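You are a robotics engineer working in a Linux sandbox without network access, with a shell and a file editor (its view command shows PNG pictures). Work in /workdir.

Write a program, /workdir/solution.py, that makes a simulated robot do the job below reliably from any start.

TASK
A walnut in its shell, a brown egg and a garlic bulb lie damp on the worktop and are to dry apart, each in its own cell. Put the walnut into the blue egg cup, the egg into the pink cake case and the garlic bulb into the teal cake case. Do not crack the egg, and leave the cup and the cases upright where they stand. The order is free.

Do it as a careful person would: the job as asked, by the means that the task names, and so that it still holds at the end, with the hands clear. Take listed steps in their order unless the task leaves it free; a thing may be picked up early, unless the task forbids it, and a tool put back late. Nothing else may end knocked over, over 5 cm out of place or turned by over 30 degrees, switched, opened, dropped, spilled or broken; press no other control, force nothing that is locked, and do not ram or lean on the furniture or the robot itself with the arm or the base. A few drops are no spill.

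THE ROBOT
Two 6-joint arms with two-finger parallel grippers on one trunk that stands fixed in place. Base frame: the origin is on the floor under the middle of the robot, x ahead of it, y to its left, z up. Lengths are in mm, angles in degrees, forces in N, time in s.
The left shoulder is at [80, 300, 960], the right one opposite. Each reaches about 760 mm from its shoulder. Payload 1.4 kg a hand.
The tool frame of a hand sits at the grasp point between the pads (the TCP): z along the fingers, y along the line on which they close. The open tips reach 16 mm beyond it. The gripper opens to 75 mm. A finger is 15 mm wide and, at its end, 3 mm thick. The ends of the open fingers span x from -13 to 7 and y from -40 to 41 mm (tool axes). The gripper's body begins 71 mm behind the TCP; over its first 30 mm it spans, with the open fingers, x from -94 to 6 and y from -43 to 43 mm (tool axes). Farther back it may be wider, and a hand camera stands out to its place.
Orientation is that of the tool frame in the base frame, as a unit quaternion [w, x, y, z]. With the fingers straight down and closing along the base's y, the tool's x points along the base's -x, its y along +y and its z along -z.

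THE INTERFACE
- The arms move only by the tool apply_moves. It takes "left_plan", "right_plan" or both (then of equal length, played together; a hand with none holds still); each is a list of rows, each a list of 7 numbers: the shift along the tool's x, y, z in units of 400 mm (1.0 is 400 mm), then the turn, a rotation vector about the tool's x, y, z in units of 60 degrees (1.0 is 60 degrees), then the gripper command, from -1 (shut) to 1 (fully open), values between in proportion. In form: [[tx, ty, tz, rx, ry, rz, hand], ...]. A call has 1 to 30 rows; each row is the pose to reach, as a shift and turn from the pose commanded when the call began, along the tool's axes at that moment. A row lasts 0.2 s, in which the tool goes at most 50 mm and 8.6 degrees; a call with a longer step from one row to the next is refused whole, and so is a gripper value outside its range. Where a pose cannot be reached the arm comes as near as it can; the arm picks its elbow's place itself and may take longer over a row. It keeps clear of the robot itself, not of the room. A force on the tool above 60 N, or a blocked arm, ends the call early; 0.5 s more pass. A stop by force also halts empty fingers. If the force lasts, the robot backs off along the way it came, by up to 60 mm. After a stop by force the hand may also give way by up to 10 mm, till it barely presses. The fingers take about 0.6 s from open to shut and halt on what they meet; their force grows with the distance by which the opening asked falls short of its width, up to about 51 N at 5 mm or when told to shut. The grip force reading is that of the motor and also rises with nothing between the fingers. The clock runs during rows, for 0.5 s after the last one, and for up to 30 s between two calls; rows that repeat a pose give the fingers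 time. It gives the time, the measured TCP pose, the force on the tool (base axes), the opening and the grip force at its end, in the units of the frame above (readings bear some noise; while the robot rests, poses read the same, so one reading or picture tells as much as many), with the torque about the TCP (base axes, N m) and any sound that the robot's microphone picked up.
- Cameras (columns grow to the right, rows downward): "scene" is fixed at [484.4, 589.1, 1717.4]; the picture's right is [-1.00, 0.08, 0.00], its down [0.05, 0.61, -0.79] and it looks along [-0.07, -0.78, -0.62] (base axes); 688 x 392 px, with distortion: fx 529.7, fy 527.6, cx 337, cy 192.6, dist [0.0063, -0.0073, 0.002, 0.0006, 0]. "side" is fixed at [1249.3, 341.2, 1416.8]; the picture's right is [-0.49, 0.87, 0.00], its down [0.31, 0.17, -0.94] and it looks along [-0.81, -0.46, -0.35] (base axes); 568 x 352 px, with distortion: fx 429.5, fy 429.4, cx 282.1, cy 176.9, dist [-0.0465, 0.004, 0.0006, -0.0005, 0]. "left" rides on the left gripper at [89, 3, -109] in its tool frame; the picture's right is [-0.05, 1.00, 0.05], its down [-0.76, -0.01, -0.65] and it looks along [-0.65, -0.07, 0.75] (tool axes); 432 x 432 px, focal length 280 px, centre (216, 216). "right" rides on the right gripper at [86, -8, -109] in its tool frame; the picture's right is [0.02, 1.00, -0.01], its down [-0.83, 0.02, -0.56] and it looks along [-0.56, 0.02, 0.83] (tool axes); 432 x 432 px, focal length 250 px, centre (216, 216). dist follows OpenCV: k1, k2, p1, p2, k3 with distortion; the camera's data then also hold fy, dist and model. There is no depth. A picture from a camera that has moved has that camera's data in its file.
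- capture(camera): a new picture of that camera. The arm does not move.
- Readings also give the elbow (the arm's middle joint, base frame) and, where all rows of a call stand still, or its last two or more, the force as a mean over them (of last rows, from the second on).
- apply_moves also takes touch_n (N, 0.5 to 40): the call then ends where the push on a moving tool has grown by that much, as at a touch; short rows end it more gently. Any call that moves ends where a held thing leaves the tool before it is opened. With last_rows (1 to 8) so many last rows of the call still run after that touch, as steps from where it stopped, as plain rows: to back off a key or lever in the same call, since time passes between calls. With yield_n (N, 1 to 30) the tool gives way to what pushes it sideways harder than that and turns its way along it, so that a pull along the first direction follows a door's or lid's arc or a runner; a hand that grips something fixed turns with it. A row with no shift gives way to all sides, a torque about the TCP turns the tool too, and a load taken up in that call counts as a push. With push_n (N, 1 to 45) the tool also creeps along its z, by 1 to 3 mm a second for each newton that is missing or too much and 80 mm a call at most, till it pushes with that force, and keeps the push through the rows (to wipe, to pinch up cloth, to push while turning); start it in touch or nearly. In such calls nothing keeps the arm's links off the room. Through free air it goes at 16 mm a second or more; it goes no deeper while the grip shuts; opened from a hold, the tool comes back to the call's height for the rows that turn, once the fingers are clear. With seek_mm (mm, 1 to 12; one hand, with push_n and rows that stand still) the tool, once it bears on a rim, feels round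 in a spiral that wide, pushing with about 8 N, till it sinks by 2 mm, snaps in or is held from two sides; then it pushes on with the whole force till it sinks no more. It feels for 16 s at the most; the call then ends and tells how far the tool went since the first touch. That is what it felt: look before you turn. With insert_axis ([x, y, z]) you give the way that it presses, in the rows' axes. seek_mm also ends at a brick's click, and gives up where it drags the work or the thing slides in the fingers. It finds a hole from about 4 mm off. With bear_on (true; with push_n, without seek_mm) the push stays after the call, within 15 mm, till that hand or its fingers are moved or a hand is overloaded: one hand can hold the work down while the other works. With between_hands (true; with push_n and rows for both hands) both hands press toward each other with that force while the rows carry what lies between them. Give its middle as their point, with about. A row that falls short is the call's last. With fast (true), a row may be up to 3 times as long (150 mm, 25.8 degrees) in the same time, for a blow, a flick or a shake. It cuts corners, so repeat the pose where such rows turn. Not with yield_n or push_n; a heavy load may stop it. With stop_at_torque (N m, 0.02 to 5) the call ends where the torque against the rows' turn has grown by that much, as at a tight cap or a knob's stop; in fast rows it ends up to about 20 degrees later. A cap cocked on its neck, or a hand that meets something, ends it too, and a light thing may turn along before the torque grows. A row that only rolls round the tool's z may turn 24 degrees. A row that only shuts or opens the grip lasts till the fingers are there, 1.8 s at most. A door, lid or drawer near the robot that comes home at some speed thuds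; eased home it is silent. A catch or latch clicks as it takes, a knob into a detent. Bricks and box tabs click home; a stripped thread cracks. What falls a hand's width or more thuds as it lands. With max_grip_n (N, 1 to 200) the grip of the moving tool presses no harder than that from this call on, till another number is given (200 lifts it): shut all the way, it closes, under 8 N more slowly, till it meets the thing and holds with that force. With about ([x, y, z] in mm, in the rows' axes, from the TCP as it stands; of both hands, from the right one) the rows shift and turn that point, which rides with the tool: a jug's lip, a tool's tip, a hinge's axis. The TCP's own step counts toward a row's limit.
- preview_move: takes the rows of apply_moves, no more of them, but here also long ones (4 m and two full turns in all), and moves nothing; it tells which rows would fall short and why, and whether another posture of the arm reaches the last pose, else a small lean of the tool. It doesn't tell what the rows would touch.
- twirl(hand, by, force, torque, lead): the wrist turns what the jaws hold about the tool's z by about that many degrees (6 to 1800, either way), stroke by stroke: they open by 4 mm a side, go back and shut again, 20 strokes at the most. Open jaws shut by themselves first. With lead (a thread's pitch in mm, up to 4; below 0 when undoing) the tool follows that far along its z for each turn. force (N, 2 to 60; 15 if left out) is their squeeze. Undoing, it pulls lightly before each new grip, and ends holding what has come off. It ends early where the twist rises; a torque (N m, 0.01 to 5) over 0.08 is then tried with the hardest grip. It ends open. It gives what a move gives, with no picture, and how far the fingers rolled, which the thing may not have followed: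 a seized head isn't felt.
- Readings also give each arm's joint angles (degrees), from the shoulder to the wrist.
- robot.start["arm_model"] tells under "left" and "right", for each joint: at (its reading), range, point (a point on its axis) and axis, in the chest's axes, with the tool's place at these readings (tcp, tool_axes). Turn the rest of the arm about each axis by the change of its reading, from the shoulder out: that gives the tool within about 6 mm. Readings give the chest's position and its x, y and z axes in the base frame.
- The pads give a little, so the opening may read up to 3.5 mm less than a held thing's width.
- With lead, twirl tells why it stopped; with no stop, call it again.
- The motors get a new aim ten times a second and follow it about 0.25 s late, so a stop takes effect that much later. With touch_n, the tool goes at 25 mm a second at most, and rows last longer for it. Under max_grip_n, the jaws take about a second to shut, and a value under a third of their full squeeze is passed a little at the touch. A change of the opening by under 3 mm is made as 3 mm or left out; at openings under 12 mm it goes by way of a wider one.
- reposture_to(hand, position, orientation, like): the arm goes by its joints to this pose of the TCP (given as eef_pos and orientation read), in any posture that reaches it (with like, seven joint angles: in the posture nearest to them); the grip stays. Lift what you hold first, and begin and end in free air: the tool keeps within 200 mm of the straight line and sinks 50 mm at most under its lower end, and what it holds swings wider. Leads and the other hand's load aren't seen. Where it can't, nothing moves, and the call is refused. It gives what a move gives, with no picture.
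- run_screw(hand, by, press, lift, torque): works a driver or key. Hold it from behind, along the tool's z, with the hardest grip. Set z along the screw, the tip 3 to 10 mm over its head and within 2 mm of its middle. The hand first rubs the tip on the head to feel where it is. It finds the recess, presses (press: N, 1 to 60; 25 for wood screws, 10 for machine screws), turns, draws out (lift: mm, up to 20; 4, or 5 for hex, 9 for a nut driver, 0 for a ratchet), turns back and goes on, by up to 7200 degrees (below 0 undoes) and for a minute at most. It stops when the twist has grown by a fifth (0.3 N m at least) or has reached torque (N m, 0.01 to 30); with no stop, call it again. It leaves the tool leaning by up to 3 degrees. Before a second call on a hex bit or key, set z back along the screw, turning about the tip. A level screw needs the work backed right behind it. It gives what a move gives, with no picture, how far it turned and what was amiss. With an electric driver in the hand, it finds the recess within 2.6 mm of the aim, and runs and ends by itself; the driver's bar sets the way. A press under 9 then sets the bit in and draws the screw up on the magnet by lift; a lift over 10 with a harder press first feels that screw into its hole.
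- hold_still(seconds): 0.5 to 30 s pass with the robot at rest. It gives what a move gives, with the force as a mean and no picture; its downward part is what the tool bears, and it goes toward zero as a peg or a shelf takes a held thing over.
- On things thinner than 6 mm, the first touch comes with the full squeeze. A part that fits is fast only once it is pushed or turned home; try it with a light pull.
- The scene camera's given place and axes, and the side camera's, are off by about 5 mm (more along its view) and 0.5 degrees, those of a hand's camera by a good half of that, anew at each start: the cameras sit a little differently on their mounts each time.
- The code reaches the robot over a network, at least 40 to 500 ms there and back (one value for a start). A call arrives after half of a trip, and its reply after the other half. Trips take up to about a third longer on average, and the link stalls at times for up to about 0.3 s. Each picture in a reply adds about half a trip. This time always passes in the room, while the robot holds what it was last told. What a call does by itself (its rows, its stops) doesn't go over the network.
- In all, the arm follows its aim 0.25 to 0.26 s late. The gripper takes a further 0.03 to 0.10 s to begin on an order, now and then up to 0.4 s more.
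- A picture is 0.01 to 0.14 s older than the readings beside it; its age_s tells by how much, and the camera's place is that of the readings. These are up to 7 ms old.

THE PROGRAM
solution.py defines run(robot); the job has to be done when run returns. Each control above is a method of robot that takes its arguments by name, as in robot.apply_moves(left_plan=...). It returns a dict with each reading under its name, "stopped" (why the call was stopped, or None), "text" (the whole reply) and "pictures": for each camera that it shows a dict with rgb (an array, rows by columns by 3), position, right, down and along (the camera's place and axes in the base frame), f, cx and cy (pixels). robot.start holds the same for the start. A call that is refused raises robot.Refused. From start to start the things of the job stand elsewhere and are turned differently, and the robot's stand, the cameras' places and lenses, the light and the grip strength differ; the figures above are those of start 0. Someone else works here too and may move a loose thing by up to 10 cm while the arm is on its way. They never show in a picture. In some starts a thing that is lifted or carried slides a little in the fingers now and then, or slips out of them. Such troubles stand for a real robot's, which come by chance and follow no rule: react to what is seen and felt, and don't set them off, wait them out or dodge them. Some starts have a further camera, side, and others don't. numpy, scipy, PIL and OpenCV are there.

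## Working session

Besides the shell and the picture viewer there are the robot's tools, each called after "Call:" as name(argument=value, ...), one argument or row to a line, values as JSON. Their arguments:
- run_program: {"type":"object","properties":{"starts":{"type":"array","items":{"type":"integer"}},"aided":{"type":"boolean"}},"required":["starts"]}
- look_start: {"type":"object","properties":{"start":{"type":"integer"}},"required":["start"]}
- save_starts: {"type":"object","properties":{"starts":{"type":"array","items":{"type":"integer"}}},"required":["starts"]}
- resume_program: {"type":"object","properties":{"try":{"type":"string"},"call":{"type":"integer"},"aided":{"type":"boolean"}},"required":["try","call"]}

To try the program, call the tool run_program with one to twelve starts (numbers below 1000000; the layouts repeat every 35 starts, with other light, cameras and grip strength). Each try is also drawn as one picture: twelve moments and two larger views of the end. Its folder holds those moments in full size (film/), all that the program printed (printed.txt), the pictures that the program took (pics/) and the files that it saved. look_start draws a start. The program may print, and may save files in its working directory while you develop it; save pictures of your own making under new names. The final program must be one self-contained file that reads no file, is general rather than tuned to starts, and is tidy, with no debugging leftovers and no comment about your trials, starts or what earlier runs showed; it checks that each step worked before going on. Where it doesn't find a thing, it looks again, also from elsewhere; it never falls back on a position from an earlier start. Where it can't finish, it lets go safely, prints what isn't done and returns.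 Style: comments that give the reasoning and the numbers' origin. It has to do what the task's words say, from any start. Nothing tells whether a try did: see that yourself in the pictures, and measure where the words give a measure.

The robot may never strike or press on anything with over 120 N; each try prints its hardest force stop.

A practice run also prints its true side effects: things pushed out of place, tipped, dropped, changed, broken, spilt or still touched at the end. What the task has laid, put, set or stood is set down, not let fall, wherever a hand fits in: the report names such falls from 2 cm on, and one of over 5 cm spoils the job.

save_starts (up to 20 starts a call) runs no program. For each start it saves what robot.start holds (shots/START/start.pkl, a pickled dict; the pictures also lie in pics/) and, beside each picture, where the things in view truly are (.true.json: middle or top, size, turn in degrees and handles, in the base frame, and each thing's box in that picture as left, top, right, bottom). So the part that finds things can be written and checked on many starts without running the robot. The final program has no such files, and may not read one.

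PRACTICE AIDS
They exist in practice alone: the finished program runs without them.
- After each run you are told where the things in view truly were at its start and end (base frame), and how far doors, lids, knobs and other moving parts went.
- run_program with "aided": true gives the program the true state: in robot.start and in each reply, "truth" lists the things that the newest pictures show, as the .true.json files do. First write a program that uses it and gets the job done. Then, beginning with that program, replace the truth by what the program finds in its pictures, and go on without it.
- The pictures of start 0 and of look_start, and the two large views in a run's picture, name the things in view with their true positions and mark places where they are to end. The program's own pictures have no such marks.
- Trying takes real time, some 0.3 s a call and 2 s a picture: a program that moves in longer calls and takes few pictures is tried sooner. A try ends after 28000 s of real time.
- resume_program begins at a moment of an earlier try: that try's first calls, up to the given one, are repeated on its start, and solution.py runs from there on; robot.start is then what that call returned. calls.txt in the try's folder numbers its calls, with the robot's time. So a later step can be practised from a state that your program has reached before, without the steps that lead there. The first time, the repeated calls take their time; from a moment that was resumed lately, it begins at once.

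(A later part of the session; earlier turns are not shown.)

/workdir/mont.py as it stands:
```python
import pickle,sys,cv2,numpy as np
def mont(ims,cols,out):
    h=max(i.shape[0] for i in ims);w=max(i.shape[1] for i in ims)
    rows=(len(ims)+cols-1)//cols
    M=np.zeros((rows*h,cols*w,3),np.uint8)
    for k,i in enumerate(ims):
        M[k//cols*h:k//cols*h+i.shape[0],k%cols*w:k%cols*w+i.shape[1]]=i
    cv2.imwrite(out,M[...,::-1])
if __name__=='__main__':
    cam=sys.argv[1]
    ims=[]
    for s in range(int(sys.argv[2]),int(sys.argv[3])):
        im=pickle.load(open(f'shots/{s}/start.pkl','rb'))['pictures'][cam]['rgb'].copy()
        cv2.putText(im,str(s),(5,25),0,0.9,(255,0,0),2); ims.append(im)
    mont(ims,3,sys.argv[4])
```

View /workdir/v/a.png

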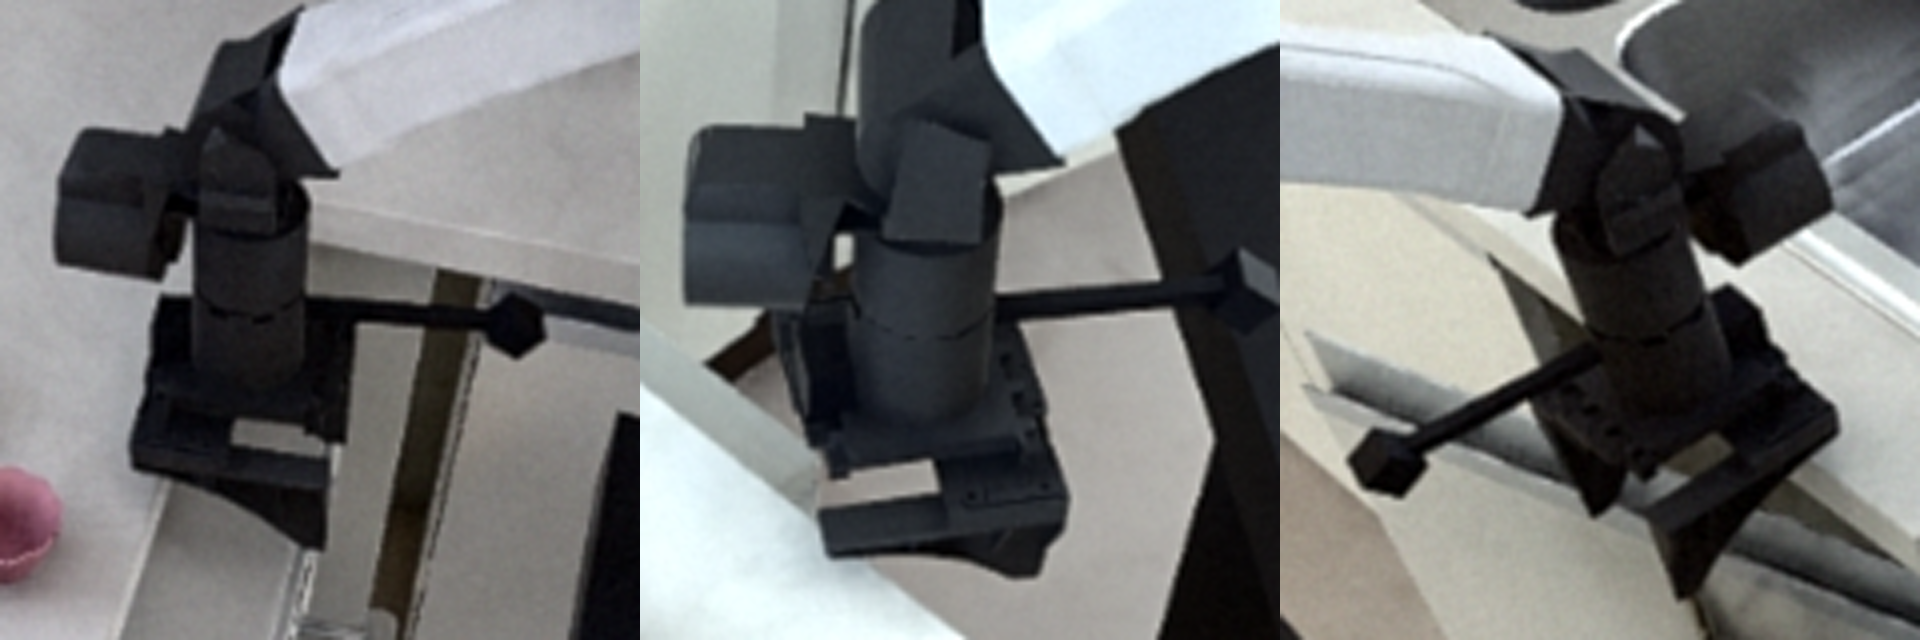

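```bash
cd /workdir; cat > solution.py <<'E'
import numpy as np, pickle, time
from scipy.spatial.transform import Rotation as Rot
def quat(q): return Rot.from_quat([q[1],q[2],q[3],q[0]]).as_matrix()
def ori(az,tilt,roll):
    return (Rot.from_euler('z',az,degrees=True)*Rot.from_euler('y',180-tilt,degrees=True)*Rot.from_euler('z',roll,degrees=True)).as_matrix()
def run(robot):
    log=[robot.start]; h='right'
    st={'p':np.array(robot.start[h+'_eef_pos']),'R':quat(robot.start[h+'_orientation']),'g':1}
    def go(p,R=None,g=None,step=35,**kw):
        p=np.array(p,float); R=st['R'] if R is None else R; g=st['g'] if g is None else g
        d=st['R'].T@(p-st['p']); rv=Rot.from_matrix(st['R'].T@R).as_rotvec(degrees=True)
        n=int(max(np.linalg.norm(d)/step,np.linalg.norm(rv)/7))+1
        rows=[[*(d*k/n/400),*(rv*k/n/60),g] for k in range(1,n+1)]
        t=time.time()
        r=robot.apply_moves(**{h+'_plan':rows},**kw); log.append(r)
        st.update(p=p,R=R,g=g)
        print(round(time.time()-t,1),r['time'],p,np.round(r[h+'_eef_pos']-p,1),np.round(Rot.from_matrix(quat(r[h+'_orientation'])@R.T).as_rotvec(degrees=True),1),r[h+'_ft_force'],r[h+'_joint angles'],r['stopped'],list(r['pictures']))
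        return r
    go(st['p']+[0,0,170])
    r=go([520,-160,1060],ori(17,20,0)); print(r['text']); print(r.keys()); print(r['truth'])
    r=robot.capture(camera=h); log.append(r); print(r['text'], r.keys())
    print(robot.preview_move(right_plan=[[0,0,0.1,0,0,0,1],[-1,0,0,0,0,0,1]]))
    go([700,-140,1080],ori(14,70,0))
    go([700,-140,1000])
    go([700,-140,945],step=4,touch_n=6)
    pickle.dump(log,open('log.pkl','wb'))
E
```

```text
(no output)
```

Call:
run_program(
  starts=[0],
  aided=true,
)

```text
start 0: the program ran to its end; ended at 10 s after 7 calls; force stops 0; side effects: none; picture: runs/003_start0/film.png
truly, at the start (base frame, mm): walnut middle [640.0, -82.0, 928.0], turned -165.0 degrees; egg cup middle [481.0, -35.0, 938.0], turned -4.0 degrees; egg middle [601.0, -220.0, 935.0], turned 159.0 degrees; silicone cake case middle [506.0, -311.0, 930.0], turned 67.0 degrees; garlic middle [570.0, -513.0, 934.0], turned 40.0 degrees; silicone cake case middle [669.0, -409.0, 930.0], turned -39.0 degrees; dishwasher program dial middle [308.0, -249.0, 781.0], turned to 0.0 degrees (shut 0.0, open 240.0); dishwasher power button middle [324.0, -150.0, 775.0], slid to -0.0 (shut 0.0, open 2.0); checked tea towel middle [380.0, 116.0, 604.0], its own corners [[389.0, 212.0, 358.0], [380.0, 20.0, 350.0], [379.0, 11.0, 534.0], [394.0, 209.0, 532.0]], 4% lying open; right sink cupboard door middle [459.0, 222.0, 505.0], turned to 0.0 degrees (shut 0.0, open 80.0); dishwasher door middle [348.0, -337.0, 472.0], turned to -0.0 degrees (shut 0.0, open 88.0)
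truly, at the end (base frame, mm): walnut middle [640.0, -82.0, 928.0], turned -165.0 degrees; egg cup middle [481.0, -35.0, 938.0], turned -4.0 degrees; egg middle [601.0, -220.0, 935.0], turned 159.0 degrees; silicone cake case middle [506.0, -311.0, 930.0], turned 67.0 degrees; garlic middle [570.0, -513.0, 934.0], turned 40.0 degrees; silicone cake case middle [669.0, -409.0, 930.0], turned -39.0 degrees; checked tea towel middle [380.0, 116.0, 604.0], its own corners [[389.0, 212.0, 358.0], [380.0, 20.0, 350.0], [379.0, 11.0, 534.0], [394.0, 209.0, 532.0]], 4% lying open; plug middle [955.0, 44.0, 930.0], turned -97.0 degrees; kitchen roll middle [906.0, -467.0, 1027.0], turned -107.0 degrees; dishwasher program dial middle [308.0, -249.0, 781.0], turned to 0.0 degrees (shut 0.0, open 240.0); right sink cupboard door middle [459.0, 222.0, 505.0], turned to 0.0 degrees (shut 0.0, open 80.0)
truly, parts that move: dishwasher program dial turns from 0 (shut) to 240 (open) degrees: 0 at the start, 0 to 0 on the way, 0 at the end; dishwasher power button slides from 0 (shut) to 2 (open) mm: -0 at the start, -0 to -0 on the way, -0 at the end; right sink cupboard door turns from 0 (shut) to 80 (open) degrees: 0 at the start, 0 to 0 on the way, 0 at the end; dishwasher door turns from 0 (shut) to 88 (open) degrees: -0 at the start, -0 to -0 on the way, -0 at the end
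l short: row 2 (row 2: joint 4 at its end (1 is at the shoulder); short by 382.0 mm and 0.0 degrees; no clear posture reaches the last pose from here)', 'right hand would fall short': 'row 2 (row 2: joint 4 at its end (1 is at the shoulder); short by 382.0 mm and 0.0 degrees; no clear posture reaches the last pose from here)', 'truth': [{'name': 'walnut', 'centre': [640.0, -82.0, 928.0], 'size': [34.0, 28.0, 28.0], 'yaw': -165.0, 'tilt': 0, 'foot_top_z': [914.0, 942.0]}, {'name': 'egg cup', 'centre': [481.0, -35.0, 938.0], 'size': [47.0, 47.0, 47.0], 'yaw': -4.0, 'tilt': 0, 'foot_top_z': [914.0, 961.0]}, {'name': 'egg', 'centre': [601.0, -220.0, 935.0], 'size': [55.0, 42.0, 41.0], 'yaw': 159.0, 'tilt': 0, 'foot_top_z': [914.0, 955.0]}, {'name': 'silicone cake case', 'centre': [506.0, -311.0, 930.0], 'size': [65.0, 65.0, 31.0], 'yaw': 67.0, 'tilt': 0, 'foot_top_z': [914.0, 945.0]}, {'name': 'garlic', 'centre': [570.0, -513.0, 934.0], 'size': [43.0, 41.0, 39.0], 'yaw': 40.0, 'tilt': 0, 'foot_top_z': [914.0, 954.0]}, {'name': 'silicone cake case', 'centre': [669.0, -409.0, 930.0], 'size': [65.0, 65.0, 31.0], 'yaw': -39.0, 'tilt': 0, 'foot_top_z': [914.0, 945.0]}, {'name': 'dishwasher program dial', 'centre': [308.0, -249.0, 781.0], 'handles': [[305.0, -249.0, 781.0]], 'moves': 'turns', 'axis': [1.0, -0.07, 0.0], 'pivot': [319.0, -250.0, 781.0], 'now': 0.0, 'shut_open': [0.0, 240.0]}, {'name': 'checked tea towel', 'centre': [380.0, 116.0, 604.0], 'corners': [[384.0, 13.0, 719.0], [398.0, 212.0, 704.0], [384.0, 222.0, 530.0], [366.0, 12.0, 714.0]], 'top_z': 787.0, 'own_corners': [[389.0, 212.0, 358.0], [380.0, 20.0, 350.0], [379.0, 11.0, 534.0], [394.0, 209.0, 532.0]], 'lies_open': 0.04}, {'name': 'right sink cupboard door', 'centre': [459.0, 222.0, 505.0], 'handles': [[461.0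, 367.0, 837.0]], 'moves': 'turns', 'axis': [0.0, 0.0, 1.0], 'pivot': [432.0, -37.0, 166.0], 'now': 0.0, 'shut_open': [0.0, 80.0]}], 'pictures': {}}
2.8 6.4 [ 700. -140. 1080.] [-28.5 -21.8 -15.2] [-0.   0.9 -1.7] [1.0, 0.4, 3.2] [12.8, 33.6, 0.0, 67.5, 9.7, 90.5, 0.4] None []
2.0 7.6 [ 700. -140. 1000.] [-29.4 -24.  -20.9] [-0.2  1.4 -2. ] [0.6, 0.8, 2.2] [12.7, 35.8, 0.0, 83.1, -7.5, 90.5, 0.3] None []
2.5 9.6 [ 700. -140.  945.] [-30.6 -24.1  21. ] [-0.2  1.4 -2. ] [-2.7, -0.6, -0.3] [12.7, 36.5, 0.0, 85.2, -10.1, 90.5, 0.3] stopped in row 7 (right hand): the force on the tool changed by as much as was asked; the commanded pose now lies on the row's line, as far along as the tool got []
```

```bash
cd /workdir; cut -c1-330 runs/003_start0/printed.txt; ls runs/003_start0 runs/003_start0/pics runs/003_start0/film; cat runs/003_start0/calls.txt | cut -c1-200
```

```text
1.9 1.6 [ 306.1 -299.8 1054.2] [ -0.2   0.1 -20.4] [ 0.  -0.2  0. ] [-3.0, 0.2, -2.3] [0.3, 4.5, 0.0, 87.5, 87.5, 90.3, -0.3] None []
2.6 3.8 [ 520. -160. 1060.] [-28.4 -19.  -18.8] [ 0.   1.6 -2.5] [-5.2, -2.5, -4.2] [15.5, 41.4, 0.0, 32.6, 87.5, 89.9, 1.2] None []
time: 3.8
left_eef_pos: [305.3, 299.5, 884.3]
left_orientation: [0.0, 0.005, 1.0, 0.003]
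left_ft_force: [0.3, 0.1, 0.2]
left_torque: [-0.01, 0.01, -0.01]
left_gripper_width: 75.0
left_gripper_force: 0.0
left_joint angles: [0.4, 8.0, 0.0, 118.4, 53.6, 90.3, -0.2]
left_elbow: [116.9, 299.9, 1220.9]
right_eef_pos: [491.6, -179.0, 1041.2]
right_orientation: [0.159, -0.124, 0.979, 0.024]
right_ft_force: [-5.2, -2.5, -4.2]
right_torque: [0.0, -0.05, -0.04]
right_gripper_width: 75.0
right_gripper_force: 0.1
right_joint angles: [15.5, 41.4, 0.0, 32.6, 87.5, 89.9, 1.2]
right_elbow: [248.0, -248.0, 1158.0]
right hand out of reach, approached as far as the arm can: row 8 (row 8: joint 4 at its end (1 is at the shoulder); short by 34.0 mm and 3.0 degrees)
right joints allow a turn about the tool's z of: [120.0, -120.0]
chest position: [-0.0, 0.1, 960.0]
chest axes: [[1.0, 0.0, 0.0], [0.0, 1.0, 0.0], [0.0, 0.0, 1.0]]
dict_keys(['stopped', 'text', 'time', 'left_eef_pos', 'left_orientation', 'left_ft_force', 'left_torque', 'left_gripper_width', 'left_gripper_force', 'left_joint angles', 'left_elbow', 'right_eef_pos', 'right_orientation', 'right_ft_force', 'right_torque', 'right_gripper_width', 'right_gripper_force', 'right_joint angles', 'righ
[{'name': 'walnut', 'centre': [640.0, -82.0, 928.0], 'size': [34.0, 28.0, 28.0], 'yaw': -165.0, 'tilt': 0, 'foot_top_z': [914.0, 942.0]}, {'name': 'egg cup', 'centre': [481.0, -35.0, 938.0], 'size': [47.0, 47.0, 47.0], 'yaw': -4.0, 'tilt': 0, 'foot_top_z': [914.0, 961.0]}, {'name': 'egg', 'centre': [601.0, -220.0, 935.0], 'size'
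taken dict_keys(['stopped', 'text', 'taken', 'truth', 'pictures'])
{'stopped': None, 'text': 'right hand would fall short: row 2 (row 2: joint 4 at its end (1 is at the shoulder); short by 382.0 mm and 0.0 degrees; no clear posture reaches the last pose from here)', 'right hand would fall short': 'row 2 (row 2: joint 4 at its end (1 is at the shoulder); short by 382.0 mm and 0.0 degrees; no cle
2.8 6.4 [ 700. -140. 1080.] [-28.5 -21.8 -15.2] [-0.   0.9 -1.7] [1.0, 0.4, 3.2] [12.8, 33.6, 0.0, 67.5, 9.7, 90.5, 0.4] None []
2.0 7.6 [ 700. -140. 1000.] [-29.4 -24.  -20.9] [-0.2  1.4 -2. ] [0.6, 0.8, 2.2] [12.7, 35.8, 0.0, 83.1, -7.5, 90.5, 0.3] None []
2.5 9.6 [ 700. -140.  945.] [-30.6 -24.1  21. ] [-0.2  1.4 -2. ] [-2.7, -0.6, -0.3] [12.7, 36.5, 0.0, 85.2, -10.1, 90.5, 0.3] stopped in row 7 (right hand): the force on the tool changed by as much as was asked; the commanded pose now lies on the row's line, as far along as the tool got []
runs/003_start0:
calls.txt
film
film.png
log.pkl
pics
printed.txt
solution.py

runs/003_start0/film:
00_0s.png
01_0s.png
02_0s.png
03_6s.png
04_6s.png
05_6s.png
06_6s.png
07_6s.png
08_6s.png
09_10s.png
10_10s.png
11_10s.png

runs/003_start0/pics:
000_left.json
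000_left.png
000_right.json
000_right.png
000_scene.json
000_scene.png
000_side.json
000_side.png
003_right.json
003_right.png
1 1.6 s apply_moves
2 3.8 s apply_moves
3 4.0 s capture
4 4.1 s preview_move
5 6.4 s apply_moves
6 7.6 s apply_moves
7 9.6 s apply_moves
```

View /workdir/runs/003_start0/film.png

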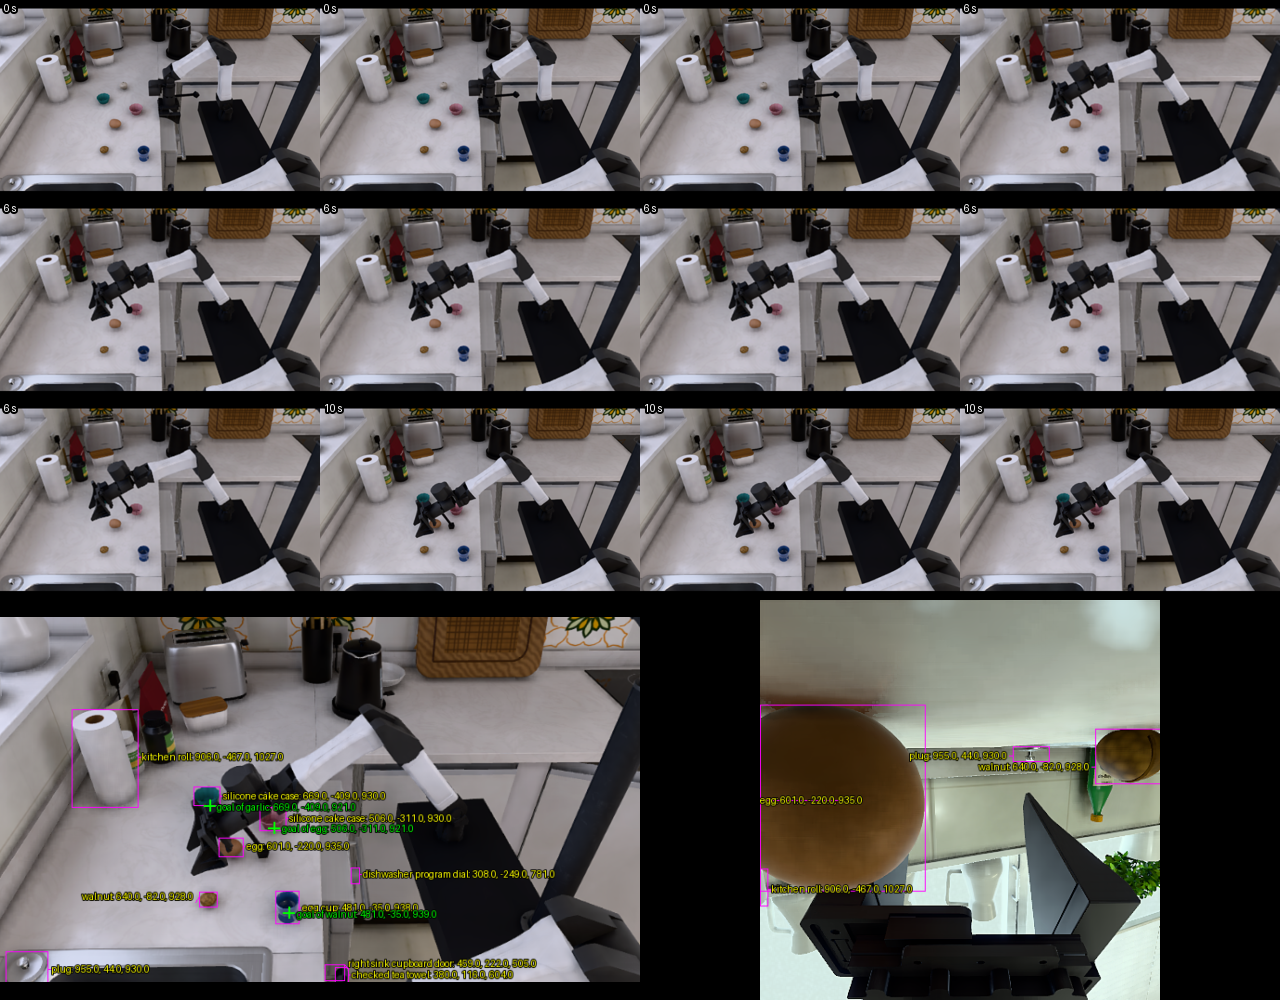

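```bash
cd /workdir; cat > kinfit.py <<'E'
import pickle,numpy as np
out=[]
for s in range(40):
    d=pickle.load(open(f'shots/{s}/start.pkl','rb'))
    for h in('left','right'):
        m=d['arm_model'][h];P=np.array(m['point']);A=np.array(m['axis']);T=np.array(m['tool_axes']);q=m['at'];tcp=np.array(m['tcp'])
        y=A[1];x=np.cross(y,[0,0,1])
        u=P[3]-P[1];f=P[4]-P[3]
        w=P[5]+A[5]*((P[6]-P[5])@A[5])
        l=w-P[4]
        a=lambda v:np.degrees(np.arctan2(v@x,v[2]))
        out.append([(P[1]-P[0])@x,np.linalg.norm(u),np.linalg.norm(f),np.linalg.norm(l),a(u)-q[1],a(f)-q[1]-q[3],a(l)%360-q[1]-q[3]-q[4],*(T@(w-tcp)),(w-P[0])@y])
out=np.array(out);np.set_printoptions(precision=2,suppress=True)
print(out[::2].mean(0),out[1::2].mean(0),out.std(0),sep='\n')
E
python3 kinfit.py
```

```text
[  20.    263.99  252.25   73.99   -0.    -13.76    0.01  -43.99    0.
 -166.31    0.  ]
[  20.    264.    252.24   74.01    0.    -13.76    0.    -44.      0.01
 -166.31    0.01]
[0.01 0.03 0.04 0.04 0.01 0.01 0.03 0.04 0.04 0.04 0.03]
```

View /workdir/runs/003_start0/pics/003_right.png

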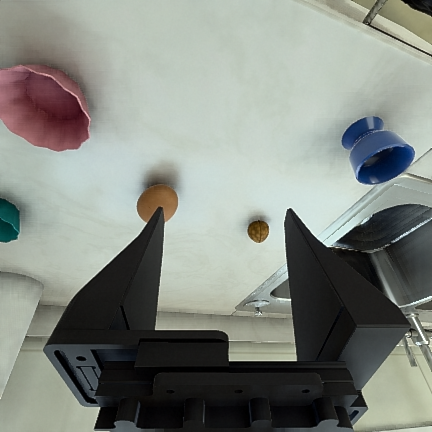

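```bash
cd /workdir; cat > kin.py <<'E'
import numpy as np, pickle, time
from scipy.spatial.transform import Rotation as Rot
def quat(q): return Rot.from_quat([q[1],q[2],q[3],q[0]]).as_matrix()
def ori(az,tilt,roll):
    return Rot.from_euler('ZYZ',[az,180-tilt,roll],degrees=True).as_matrix()
WR=np.array([-44,0,-166.3])
LO=np.array([-148,-88,14,-88,-88,-118.]);HI=np.array([148,118,175,88,88,118.])
def base(h): return np.array([60,300 if h=='left' else -300,960.])
def fk(h,q):
    a=np.radians([q[1],q[1]+q[2]-13.76,q[1]+q[2]+q[3]]);L=np.array([264,252.25,74])
    r=20+L@np.sin(a);z=L@np.cos(a);y=np.radians(q[0])
    R=(Rot.from_euler('z',q[0],degrees=True)*Rot.from_euler('YXZ',[q[1]+q[2]+q[3],q[4],q[5]],degrees=True)).as_matrix()
    return base(h)+[r*np.cos(y),r*np.sin(y),z]-R@WR,R
def ik(h,p,R):
    w=p+R@WR-base(h);y=np.degrees(np.arctan2(w[1],w[0]))
    pit,yaw,roll=(Rot.from_euler('z',-y,degrees=True)*Rot.from_matrix(R)).as_euler('YXZ',degrees=True);pit%=360
    r=np.hypot(w[0],w[1])-20-74*np.sin(np.radians(pit));z=w[2]-74*np.cos(np.radians(pit))
    c=(r*r+z*z-264**2-252.25**2)/(2*264*252.25)
    if abs(c)>1: return None
    e=np.arccos(c);s=np.degrees(np.arctan2(r,z)-np.arctan2(252.25*np.sin(e),264+252.25*c));e=np.degrees(e)+13.76
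    q=np.array([y,s,e,pit-s-e,yaw,roll])
    return q if np.all((q>LO+2)&(q<HI-2)) else None
class Arm:
    def __init__(s,robot,h,log):
        s.robot=robot;s.h=h;s.p=np.array(robot.start[h+'_eef_pos']);s.R=quat(robot.start[h+'_orientation']);s.g=1;s.log=log;s.last=robot.start
    def go(s,p,R=None,g=None,step=35,joint=False,**kw):
        h=s.h;p=np.array(p,float);R=s.R if R is None else R;g=s.g if g is None else g
        q0,q1=ik(h,s.p,s.R),ik(h,p,R)
        if q1 is None: print('unreachable',p);return None
        rv=Rot.from_matrix(s.R.T@R).as_rotvec(degrees=True)
        n=int(max(np.linalg.norm(p-s.p)/step,np.linalg.norm(rv)/6))+1
        rows=[]
        for k in range(1,n+1):
            pk,Rk=fk(h,q0+(q1-q0)*k/n) if joint else (s.p+(p-s.p)*k/n,s.R@Rot.from_rotvec(rv*k/n,degrees=True).as_matrix())
            rows.append([*(s.R.T@(pk-s.p)/400),*(Rot.from_matrix(s.R.T@Rk).as_rotvec(degrees=True)/60),g])
        r=s.robot.apply_moves(**{h+'_plan':rows},**kw);s.last=r
        s.p,s.R,s.g=p,R,g
        print(r['time'],np.round(p),np.round(r[h+'_eef_pos']-p,1),np.round(Rot.from_matrix(quat(r[h+'_orientation'])@R.T).as_rotvec(degrees=True),1),r[h+'_ft_force'],r[h+'_torque'],r[h+'_joint angles'],np.round(q1,1),r[h+'_gripper_width'],r[h+'_gripper_force'],r['stopped'],'reach' in r['text'])
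        return r
    def snap(s,cam=None):
        r=s.robot.capture(camera=cam or s.h);s.log.append(dict(h=s.h,cam=cam or s.h,pic=r['pictures'][cam or s.h],truth=r.get('truth'),read=s.last,cmd=(s.p,s.R)))
E
cat > exp.py <<'E'
def run(robot):
    log=[];a=Arm(robot,'right',log);T=robot.start['truth'][:6];zt=T[0]['foot_top_z'][0]
    a.go(a.p+[0,0,130],ori(0,8,0))
    def pol(r,az,z): return base('right')*[1,1,0]+[r*np.cos(np.radians(az)),r*np.sin(np.radians(az)),zt+z]
    for r,az,z,t,ro in [(400,10,150,25,0),(400,10,100,25,0),(450,10,100,35,0),(450,10,160,35,0),(550,10,160,40,0),(550,20,160,40,0),(550,10,160,40,0),(550,0,160,40,0),(550,10,160,40,0),(550,10,220,50,0),(550,10,160,40,0),(550,10,110,40,0),(550,10,160,40,0),(630,10,160,58,0),(630,10,160,58,45),(630,10,160,58,90),(680,10,160,58,112),(630,10,160,58,-45),(630,10,160,58,-90),(550,10,160,40,0)]:
        if a.go(pol(r,az,z),ori(az,t,ro),joint=True): a.snap()
    a.go(pol(690,15,130),ori(15,68,0),joint=True)
    for z in (90,80,75,70,65,60,55,50,45,40,35,45,55,65,75,90): 
        a.go(pol(690,15,z))
        if z in (90,65,55,45,35): a.snap()
    pickle.dump(log,open('log.pkl','wb'))
E
cat kin.py exp.py > solution.py
```

```text
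(no output)
```

Call:
run_program(
  starts=[0,35,70],
  aided=true,
)

```text
start 0: the program ran to its end; ended at 45 s after 49 calls; force stops 0; side effects: none; picture: runs/004_start0/film.png
truly, at the start (base frame, mm): walnut middle [640.0, -82.0, 928.0], turned -165.0 degrees; egg cup middle [481.0, -35.0, 938.0], turned -4.0 degrees; egg middle [601.0, -220.0, 935.0], turned 159.0 degrees; silicone cake case middle [506.0, -311.0, 930.0], turned 67.0 degrees; garlic middle [570.0, -513.0, 934.0], turned 40.0 degrees; silicone cake case middle [669.0, -409.0, 930.0], turned -39.0 degrees; dishwasher program dial middle [308.0, -249.0, 781.0], turned to 0.0 degrees (shut 0.0, open 240.0); dishwasher power button middle [324.0, -150.0, 775.0], slid to -0.0 (shut 0.0, open 2.0); checked tea towel middle [380.0, 116.0, 604.0], its own corners [[389.0, 212.0, 358.0], [380.0, 20.0, 350.0], [379.0, 11.0, 534.0], [394.0, 209.0, 532.0]], 4% lying open; right sink cupboard door middle [459.0, 222.0, 505.0], turned to 0.0 degrees (shut 0.0, open 80.0); dishwasher door middle [348.0, -337.0, 472.0], turned to -0.0 degrees (shut 0.0, open 88.0)
truly, at the end (base frame, mm): walnut middle [640.0, -82.0, 928.0], turned -165.0 degrees; egg cup middle [481.0, -35.0, 938.0], turned -4.0 degrees; egg middle [601.0, -220.0, 935.0], turned 159.0 degrees; silicone cake case middle [506.0, -311.0, 930.0], turned 67.0 degrees; garlic middle [570.0, -513.0, 934.0], turned 40.0 degrees; silicone cake case middle [669.0, -409.0, 930.0], turned -39.0 degrees; plug middle [955.0, 44.0, 930.0], turned -97.0 degrees; checked tea towel middle [380.0, 116.0, 604.0], its own corners [[389.0, 212.0, 358.0], [380.0, 20.0, 350.0], [379.0, 11.0, 534.0], [394.0, 209.0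, 532.0]], 4% lying open; kitchen roll middle [906.0, -467.0, 1027.0], turned -107.0 degrees; right sink cupboard door middle [459.0, 222.0, 505.0], turned to 0.0 degrees (shut 0.0, open 80.0)
truly, parts that move: dishwasher program dial turns from 0 (shut) to 240 (open) degrees: 0 at the start, 0 to 0 on the way, 0 at the end; dishwasher power button slides from 0 (shut) to 2 (open) mm: -0 at the start, -0 to -0 on the way, -0 at the end; right sink cupboard door turns from 0 (shut) to 80 (open) degrees: 0 at the start, 0 to 0 on the way, 0 at the end; dishwasher door turns from 0 (shut) to 88 (open) degrees: -0 at the start, -0 to -0 on the way, -0 at the end
0. ] 75.0 0.2 None False
32.9 [ 726. -121.  984.] [ 1.1 -0.4 -6.9] [-0.5  0.8 -0. ] [16.0, 3.2, 2.8] [-0.09, 0.12, -0.04] [15.0, 54.4, 0.0, 50.0, 8.5, 90.1, -0.3] [15.  53.2 51.3  7.5  0.   0. ] 75.0 0.0 None False
33.8 [ 726. -121.  979.] [ 1.9 -2.8 -6.1] [-0.4  0.7 -0.1] [13.7, 3.8, 2.0] [-0.08, 0.13, -0.06] [14.8, 54.4, 0.0, 51.0, 7.3, 90.0, -0.3] [15.  53.3 52.3  6.4  0.   0. ] 75.0 0.1 None False
34.8 [ 726. -121.  974.] [ 1.3 -1.6 -7.3] [-0.5  0.9 -0. ] [4.6, 1.8, 2.1] [-0.1, 0.14, -0.02] [14.9, 54.5, 0.0, 52.1, 6.5, 90.0, -0.3] [15.  53.3 53.3  5.3  0.   0. ] 75.0 0.1 None False
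35.6 [ 726. -121.  969.] [ 1.4 -1.1 -5. ] [-0.5  0.6 -0. ] [14.0, 3.4, 3.4] [-0.19, 0.49, -0.03] [14.9, 54.4, 0.0, 53.0, 5.3, 90.0, -0.3] [15.  53.4 54.3  4.3  0.   0. ] 75.0 0.0 None False
36.6 [ 726. -121.  964.] [ 1.2 -1.1  0.2] [-0.3  0.3 -0.1] [7.7, 2.4, 3.5] [-0.2, 0.73, 0.1] [14.9, 54.1, 0.0, 53.8, 4.5, 90.0, -0.3] [15.  53.6 55.2  3.2  0.   0. ] 75.0 0.0 None False
37.5 [ 726. -121.  959.] [ 1.2 -1.1  5.4] [-0.3  0.2  0. ] [9.6, 2.4, 5.0] [-0.27, 0.87, 0.01] [14.9, 54.0, 0.0, 54.1, 4.1, 90.0, -0.3] [15.  53.7 56.1  2.2  0.   0. ] 75.0 0.0 None False
38.5 [ 726. -121.  954.] [ 1.  -0.8 10.7] [-0.3 -0.1  0. ] [9.0, 2.3, 5.8] [-0.32, 0.99, 0.07] [14.9, 53.8, 0.0, 54.6, 3.6, 90.0, -0.3] [15.  53.9 56.9  1.2  0.   0. ] 75.0 0.1 None False
39.5 [ 726. -121.  949.] [ 0.7 -2.4 16.7] [-0.2 -0.7 -0.1] [-2.3, -0.1, 6.1] [-0.34, 1.15, -0.02] [14.8, 53.2, 0.0, 55.9, 2.3, 90.0, -0.3] [15.  54.1 57.6  0.3  0.   0. ] 75.0 0.1 None False
40.5 [ 726. -121.  959.] [ 0.1 -0.8  7.4] [-0.1 -0.6  0. ] [-2.9, -1.4, 0.6] [-0.18, 0.51, -0.01] [15.0, 53.1, 0.0, 55.9, 2.4, 90.0, -0.3] [15.  53.7 56.1  2.2  0.   0. ] 75.0 0.0 None False
41.5 [ 726. -121.  969.] [-0.9 -0.7  1. ] [-0.3 -0.1  0. ] [-12.3, -2.7, -2.4] [-0.05, -0.07, 0.0] [15.0, 53.1, 0.0, 54.7, 4.1, 90.0, -0.3] [15.  53.4 54.3  4.3  0.   0. ] 75.0 0.0 None False
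42.5 [ 726. -121.  979.] [ 0.1 -1.5  1.3] [-0.3 -0.2  0. ] [-4.1, -1.9, -1.4] [-0.04, -0.12, -0.01] [14.9, 53.0, 0.0, 52.7, 6.1, 90.0, -0.3] [15.  53.3 52.3  6.4  0.   0. ] 75.0 0.0 None False
43.5 [ 726. -121.  989.] [-0.2 -0.9  0.3] [-0.3 -0.2  0. ] [-10.0, -2.3, -2.5] [-0.05, -0.12, 0.01] [14.9, 53.0, 0.0, 50.6, 8.3, 90.0, -0.3] [15.  53.2 50.2  8.6  0.   0. ] 75.0 0.1 None False
44.4 [ 726. -121. 1004.] [ 0.6 -1.8  6.2] [-0.1 -0.8 -0. ] [-11.5, -2.9, -2.8] [-0.01, -0.13, -0.05] [14.9, 53.0, 0.0, 46.4, 11.9, 89.9, -0.3] [15.  53.4 46.3 12.2  0.   0. ] 75.0 0.0 None False

start 35: the program ran to its end; ended at 63 s after 49 calls; force stops 0; side effects: none; picture: runs/004_start35/film.png
truly, at the start (base frame, mm): walnut middle [640.0, -82.0, 928.0], turned -165.0 degrees; egg cup middle [481.0, -35.0, 938.0], turned -4.0 degrees; egg middle [601.0, -220.0, 935.0], turned 159.0 degrees; silicone cake case middle [506.0, -311.0, 930.0], turned 67.0 degrees; garlic middle [570.0, -513.0, 934.0], turned 40.0 degrees; silicone cake case middle [669.0, -409.0, 930.0], turned -39.0 degrees; dishwasher program dial middle [308.0, -249.0, 781.0], turned to 0.0 degrees (shut 0.0, open 240.0); dishwasher power button middle [324.0, -150.0, 775.0], slid to -0.0 (shut 0.0, open 2.0); checked tea towel middle [380.0, 116.0, 604.0], its own corners [[389.0, 212.0, 358.0], [380.0, 20.0, 350.0], [379.0, 11.0, 534.0], [394.0, 209.0, 532.0]], 4% lying open; dishwasher door middle [348.0, -337.0, 472.0], turned to -0.0 degrees (shut 0.0, open 88.0); right sink cupboard door middle [459.0, 222.0, 505.0], turned to 0.0 degrees (shut 0.0, open 80.0)
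truly, at the end (base frame, mm): walnut middle [640.0, -82.0, 928.0], turned -165.0 degrees; egg cup middle [481.0, -35.0, 938.0], turned -4.0 degrees; egg middle [601.0, -220.0, 935.0], turned 159.0 degrees; silicone cake case middle [506.0, -311.0, 930.0], turned 67.0 degrees; garlic middle [570.0, -513.0, 934.0], turned 40.0 degrees; silicone cake case middle [669.0, -409.0, 930.0], turned -39.0 degrees; plug middle [955.0, 44.0, 930.0], turned -97.0 degrees; checked tea towel middle [380.0, 116.0, 604.0], its own corners [[389.0, 212.0, 358.0], [380.0, 20.0, 350.0], [379.0, 11.0, 534.0], [394.0, 209.0, 532.0]], 4% lying open; kitchen roll middle [906.0, -467.0, 1027.0], turned -107.0 degrees; right sink cupboard door middle [459.0, 222.0, 505.0], turned to 0.0 degrees (shut 0.0, open 80.0)
truly, parts that move: dishwasher program dial turns from 0 (shut) to 240 (open) degrees: 0 at the start, 0 to 0 on the way, 0 at the end; dishwasher power button slides from 0 (shut) to 2 (open) mm: -0 at the start, -0 to -0 on the way, -0 at the end; dishwasher door turns from 0 (shut) to 88 (open) degrees: -0 at the start, -0 to -0 on the way, -0 at the end; right sink cupboard door turns from 0 (shut) to 80 (open) degrees: 0 at the start, 0 to 0 on the way, 0 at the end
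 50.2  8.6  0.   0. ] 75.1 0.1 None False
43.7 [ 726. -121.  984.] [ 0.  -1.2 -9.7] [-0.8  0.8 -0.1] [8.1, 2.5, 0.3] [-0.05, 0.1, 0.01] [15.0, 54.0, 0.0, 51.3, 7.7, 90.2, -0.4] [15.  53.2 51.3  7.5  0.   0. ] 75.1 0.0 None False
44.9 [ 726. -121.  979.] [ 0.6 -1.  -6.5] [-0.7  0.5 -0.1] [7.0, 2.0, 0.7] [-0.07, 0.09, 0.0] [15.0, 54.0, 0.0, 51.8, 6.9, 90.2, -0.4] [15.  53.3 52.3  6.4  0.   0. ] 75.1 0.1 None False
46.7 [ 726. -121.  974.] [-0.4 -1.5 -9.3] [-0.7  0.8 -0.1] [4.4, 2.4, 0.4] [-0.08, 0.05, 0.0] [15.0, 54.0, 0.0, 53.3, 5.7, 90.2, -0.4] [15.  53.3 53.3  5.3  0.   0. ] 75.1 0.1 None False
47.9 [ 726. -121.  969.] [ 0.7 -0.7 -4.9] [-0.6  0.4  0. ] [-0.8, -1.5, 1.3] [-0.15, 0.74, 0.08] [15.0, 54.0, 0.0, 53.9, 4.5, 90.2, -0.4] [15.  53.4 54.3  4.3  0.   0. ] 75.1 0.0 None False
49.7 [ 726. -121.  964.] [ 0.8 -1.1  0.4] [-0.5  0.3 -0.1] [9.5, 2.8, 2.9] [-0.17, 0.62, 0.05] [15.0, 54.0, 0.0, 54.0, 4.3, 90.2, -0.4] [15.  53.6 55.2  3.2  0.   0. ] 75.1 0.1 None False
50.9 [ 726. -121.  959.] [ 0.7 -0.7  5.4] [-0.6  0.  -0. ] [9.6, 3.0, 5.1] [-0.27, 0.87, 0.04] [15.0, 53.9, 0.0, 54.3, 4.0, 90.3, -0.4] [15.  53.7 56.1  2.2  0.   0. ] 75.1 0.0 None False
52.6 [ 726. -121.  954.] [ 0.4 -0.6 10.9] [-0.4 -0.3 -0. ] [6.4, 1.4, 6.9] [-0.33, 1.2, 0.03] [15.0, 53.5, 0.0, 55.2, 3.1, 90.2, -0.4] [15.  53.9 56.9  1.2  0.   0. ] 75.1 0.0 None False
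53.7 [ 726. -121.  949.] [ 0.1 -1.  16.9] [-0.3 -0.7 -0. ] [6.7, 1.2, 7.4] [-0.36, 1.3, 0.09] [15.0, 53.2, 0.0, 55.8, 2.5, 90.2, -0.4] [15.  54.1 57.6  0.3  0.   0. ] 75.1 0.0 None False
55.4 [ 726. -121.  959.] [-0.1  0.2  7.5] [-0.4 -0.6  0.1] [4.9, 1.1, 2.2] [-0.18, 0.68, 0.05] [15.1, 53.1, 0.0, 55.8, 2.5, 90.3, -0.4] [15.  53.7 56.1  2.2  0.   0. ] 75.1 0.2 None False
57.3 [ 726. -121.  969.] [-0.3 -0.8  0.3] [-0.4 -0.3 -0. ] [-8.7, -2.8, -1.9] [-0.03, -0.07, -0.01] [15.0, 53.1, 0.0, 54.9, 3.8, 90.2, -0.4] [15.  53.4 54.3  4.3  0.   0. ] 75.1 0.0 None False
59.2 [ 726. -121.  979.] [ 1.  -0.4  3.4] [-0.3 -0.7 -0. ] [-7.4, -2.8, -2.0] [0.0, -0.13, -0.02] [15.0, 53.1, 0.0, 52.4, 5.9, 90.2, -0.4] [15.  53.3 52.3  6.4  0.   0. ] 75.1 0.0 None False
61.0 [ 726. -121.  989.] [ 0.1 -0.2 -0.4] [-0.4 -0.3  0.1] [-10.1, -2.0, -2.9] [-0.02, -0.16, 0.03] [15.1, 53.1, 0.0, 50.7, 8.0, 90.2, -0.4] [15.  53.2 50.2  8.6  0.   0. ] 75.1 0.1 None False
62.1 [ 726. -121. 1004.] [ 1.2 -0.3  7.3] [-0.3 -1.1 -0. ] [-9.5, -3.0, -1.6] [-0.04, -0.14, 0.0] [15.0, 53.0, 0.0, 46.3, 11.6, 90.2, -0.4] [15.  53.4 46.3 12.2  0.   0. ] 75.1 0.0 None False

start 70: the program ran to its end; ended at 50 s after 49 calls; force stops 0; side effects: none; picture: runs/004_start70/film.png
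truly, at the start (base frame, mm): walnut middle [640.0, -82.0, 928.0], turned -165.0 degrees; egg cup middle [481.0, -35.0, 938.0], turned -4.0 degrees; egg middle [601.0, -220.0, 935.0], turned 159.0 degrees; silicone cake case middle [506.0, -311.0, 930.0], turned 67.0 degrees; garlic middle [570.0, -513.0, 934.0], turned 40.0 degrees; silicone cake case middle [669.0, -409.0, 930.0], turned -39.0 degrees; dishwasher program dial middle [308.0, -249.0, 781.0], turned to 0.0 degrees (shut 0.0, open 240.0); dishwasher power button middle [324.0, -150.0, 775.0], slid to -0.0 (shut 0.0, open 2.0); checked tea towel middle [380.0, 116.0, 604.0], its own corners [[389.0, 212.0, 358.0], [380.0, 20.0, 350.0], [379.0, 11.0, 534.0], [394.0, 209.0, 532.0]], 4% lying open; dishwasher door middle [348.0, -337.0, 472.0], turned to -0.0 degrees (shut 0.0, open 88.0); right sink cupboard door middle [459.0, 222.0, 505.0], turned to 0.0 degrees (shut 0.0, open 80.0)
truly, at the end (base frame, mm): walnut middle [640.0, -82.0, 928.0], turned -165.0 degrees; egg cup middle [481.0, -35.0, 938.0], turned -4.0 degrees; egg middle [601.0, -220.0, 935.0], turned 159.0 degrees; silicone cake case middle [506.0, -311.0, 930.0], turned 67.0 degrees; garlic middle [570.0, -513.0, 934.0], turned 40.0 degrees; silicone cake case middle [669.0, -409.0, 930.0], turned -39.0 degrees; plug middle [955.0, 44.0, 930.0], turned -97.0 degrees; checked tea towel middle [380.0, 116.0, 604.0], its own corners [[389.0, 212.0, 358.0], [380.0, 20.0, 350.0], [379.0, 11.0, 534.0], [394.0, 209.0, 532.0]], 4% lying open; kitchen roll middle [906.0, -467.0, 1027.0], turned -107.0 degrees; right sink cupboard door middle [459.0, 222.0, 505.0], turned to 0.0 degrees (shut 0.0, open 80.0)
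truly, parts that move: dishwasher program dial turns from 0 (shut) to 240 (open) degrees: 0 at the start, 0 to 0 on the way, 0 at the end; dishwasher power button slides from 0 (shut) to 2 (open) mm: -0 at the start, -0 to -0 on the way, -0 at the end; dishwasher door turns from 0 (shut) to 88 (open) degrees: -0 at the start, -0 to -0 on the way, -0 at the end; right sink cupboard door turns from 0 (shut) to 80 (open) degrees: 0 at the start, 0 to 0 on the way, 0 at the end
   0. ] 74.9 0.2 None False
35.6 [ 726. -121.  984.] [ 0.2 -1.3 -9.2] [-0.9  0.9 -0.1] [15.0, 4.1, 1.0] [-0.11, 0.14, 0.05] [15.0, 54.1, 0.0, 51.0, 8.1, 90.3, -0.5] [15.  53.2 51.3  7.5  0.   0. ] 74.9 0.1 None False
36.5 [ 726. -121.  979.] [ 0.4 -1.2 -7.8] [-0.7  0.8 -0.1] [14.4, 3.6, 2.4] [-0.07, 0.14, 0.0] [15.0, 54.1, 0.0, 51.8, 6.9, 90.3, -0.4] [15.  53.3 52.3  6.4  0.   0. ] 74.9 0.0 None False
37.8 [ 726. -121.  974.] [ 0.  -2.1 -9.5] [-0.8  0.9 -0.1] [6.9, 2.6, 0.9] [-0.09, 0.08, -0.02] [14.9, 54.2, 0.0, 53.1, 5.9, 90.3, -0.4] [15.  53.3 53.3  5.3  0.   0. ] 74.9 0.1 None False
38.8 [ 726. -121.  969.] [ 1.  -1.2 -4.4] [-0.7  0.4 -0.2] [7.5, 2.2, 0.8] [-0.04, 0.07, 0.01] [15.0, 54.2, 0.0, 53.4, 5.0, 90.3, -0.4] [15.  53.4 54.3  4.3  0.   0. ] 74.9 0.1 None False
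40.0 [ 726. -121.  964.] [ 0.9 -1.1 -0.5] [-0.7  0.4 -0.2] [8.5, 1.8, 3.9] [-0.22, 0.71, 0.1] [15.0, 54.2, 0.0, 53.6, 4.8, 90.3, -0.4] [15.  53.6 55.2  3.2  0.   0. ] 74.9 0.0 None False
40.9 [ 726. -121.  959.] [ 0.8 -1.4  4.8] [-0.6  0.3 -0.2] [5.4, 0.8, 4.6] [-0.25, 0.94, 0.08] [14.9, 54.0, 0.0, 54.1, 4.3, 90.3, -0.4] [15.  53.7 56.1  2.2  0.   0. ] 74.9 0.1 None False
42.1 [ 726. -121.  954.] [ 0.8 -1.8 10.5] [-0.5 -0.  -0.2] [9.2, 2.8, 6.3] [-0.28, 1.07, 0.06] [14.9, 53.7, 0.0, 54.7, 3.7, 90.3, -0.4] [15.  53.9 56.9  1.2  0.   0. ] 74.9 0.1 None False
43.1 [ 726. -121.  949.] [ 0.3 -2.5 17.1] [-0.3 -0.7 -0.2] [0.7, -0.6, 6.2] [-0.34, 1.15, 0.02] [14.9, 53.0, 0.0, 56.2, 2.2, 90.3, -0.4] [15.  54.1 57.6  0.3  0.   0. ] 74.9 0.1 None False
44.3 [ 726. -121.  959.] [-0.1 -1.6  7.1] [-0.4 -0.6 -0.1] [-14.5, -4.5, -2.2] [-0.03, -0.01, -0.03] [15.0, 53.0, 0.0, 56.1, 2.3, 90.3, -0.4] [15.  53.7 56.1  2.2  0.   0. ] 74.9 0.1 None False
45.7 [ 726. -121.  969.] [ 0.8 -2.6  3.6] [-0.4 -0.5 -0.2] [-14.9, -4.3, -2.2] [0.0, -0.14, -0.02] [14.9, 53.1, 0.0, 54.4, 4.1, 90.2, -0.4] [15.  53.4 54.3  4.3  0.   0. ] 74.9 0.0 None False
46.9 [ 726. -121.  979.] [ 1.1 -1.8  3.6] [-0.4 -0.6 -0.2] [-5.2, -2.1, -0.7] [-0.02, -0.08, 0.01] [14.9, 53.1, 0.0, 52.1, 6.2, 90.3, -0.4] [15.  53.3 52.3  6.4  0.   0. ] 74.9 0.1 None False
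48.1 [ 726. -121.  989.] [ 0.5 -1.8  0.3] [-0.5 -0.4 -0.3] [-10.8, -3.3, -2.7] [-0.04, -0.12, -0.04] [14.9, 53.1, 0.0, 50.5, 8.2, 90.3, -0.4] [15.  53.2 50.2  8.6  0.   0. ] 74.9 0.0 None False
49.1 [ 726. -121. 1004.] [ 0.6 -3.3  0.9] [-0.4 -0.3 -0.3] [-14.7, -3.7, -3.2] [0.01, -0.17, -0.05] [14.8, 53.1, 0.0, 47.0, 11.7, 90.2, -0.5] [15.  53.4 46.3 12.2  0.   0. ] 74.9 0.0 None False
```

```bash
cd /workdir; head -22 runs/004_start0/printed.txt | cut -c1-110; python3 -c "
import pickle,cv2,numpy as np
from mont import mont
L=pickle.load(open('runs/004_start35/log.pkl','rb'))
print(len(L)); print(L[4]['truth'][:3])
mont([L[i]['pic']['rgb'] for i in (0,1,2,4,9,11,13,14,15,16,20,22)],4,'v/a.png')
"
```

```text
1.4 [ 306. -300. 1014.] [ 0.5  0.2 -3.7] [-0.3  0.7  0.3] [-0.7, 0.7, -2.7] [-0.02, -0.02, 0.01] [0.3, -2.3, 0
3.0 [ 454. -231. 1064.] [-2.2 -4.1  0. ] [-0.1  0.4 -0.3] [-3.5, -1.3, -2.5] [-0.04, 0.04, -0.05] [9.5, 17.9, 
4.2 [ 454. -231. 1014.] [ 0.8 -3.  -3.2] [-0.1  0.8 -0.1] [7.2, 0.3, 3.5] [-0.06, 0.11, -0.02] [9.5, 15.9, 0.0
5.7 [ 503. -222. 1014.] [-0.1 -4.4  2. ] [ 0.1 -0.4 -0.2] [-4.8, -0.8, -1.4] [0.01, -0.05, -0.11] [9.4, 16.5, 
6.8 [ 503. -222. 1074.] [-2.8 -4.4  2.1] [-0.1 -0.4 -0.2] [-3.8, -1.4, -3.7] [-0.01, -0.13, 0.02] [9.5, 19.2, 
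unreachable [ 601.64426416 -204.49350228 1074.        ]
unreachable [ 576.83094143 -111.88892117 1074.        ]
unreachable [ 601.64426416 -204.49350228 1074.        ]
unreachable [ 610. -300. 1074.]
unreachable [ 601.64426416 -204.49350228 1074.        ]
unreachable [ 601.64426416 -204.49350228 1134.        ]
unreachable [ 601.64426416 -204.49350228 1074.        ]
8.4 [ 602. -204. 1024.] [-2.8 -2.6  1.7] [-0.2  0.4 -0.2] [-12.9, -2.6, -5.1] [-0.01, -0.03, -0.01] [9.8, 39.0
unreachable [ 601.64426416 -204.49350228 1074.        ]
10.0 [ 680. -191. 1074.] [-1.8 -1.8  3.4] [ 0.  -0.3 -0. ] [-11.4, -2.7, -5.1] [0.0, -0.1, -0.07] [9.9, 48.7, 
12.5 [ 680. -191. 1074.] [  0.6   1.8 -10. ] [-0.8  1.   0.4] [14.5, 2.2, 4.2] [-0.08, 0.12, 0.03] [6.7, 45.0,
14.9 [ 680. -191. 1074.] [ 1.2  2.3 -9.9] [-0.7  1.   0.3] [8.7, 2.0, 2.5] [-0.08, 0.06, -0.03] [5.1, 37.7, 0.
16.6 [ 730. -182. 1074.] [-1.  -2.   4.5] [-0.1 -0.7 -0.1] [-15.5, -1.3, -5.5] [-0.07, -0.15, 0.01] [5.4, 49.7
22.8 [ 680. -191. 1074.] [  1.6  -1.7 -12.3] [ 0.1  1.3 -0.2] [2.8, 0.1, 0.1] [0.09, 0.05, 0.02] [13.2, 45.0, 
25.2 [ 680. -191. 1074.] [ 1.4 -1.5 -9.5] [ 0.3  1.1 -0.4] [12.2, 2.5, 4.2] [0.08, 0.14, 0.02] [14.9, 37.7, 0.
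unreachable [ 601.64426416 -204.49350228 1074.        ]
29.0 [ 726. -121. 1044.] [-0.6 -2.7  4.7] [-0.3 -0.4 -0. ] [-1.1, 0.4, -0.9] [-0.09, 0.02, -0.03] [14.8, 56.5,
20
[{'name': 'walnut', 'centre': [640.0, -82.0, 928.0], 'size': [34.0, 28.0, 28.0], 'yaw': -165.0, 'tilt': 0, 'foot_top_z': [914.0, 942.0]}, {'name': 'egg cup', 'centre': [481.0, -35.0, 938.0], 'size': [47.0, 47.0, 47.0], 'yaw': -4.0, 'tilt': 0, 'foot_top_z': [914.0, 961.0]}, {'name': 'egg', 'centre': [601.0, -220.0, 935.0], 'size': [55.0, 42.0, 41.0], 'yaw': 159.0, 'tilt': 0, 'foot_top_z': [914.0, 955.0]}]Traceback (most recent call last):
  File "<string>", line 6, in <module>
    mont([L[i]['pic']['rgb'] for i in (0,1,2,4,9,11,13,14,15,16,20,22)],4,'v/a.png')
          ~^^^
IndexError: list index out of range
```

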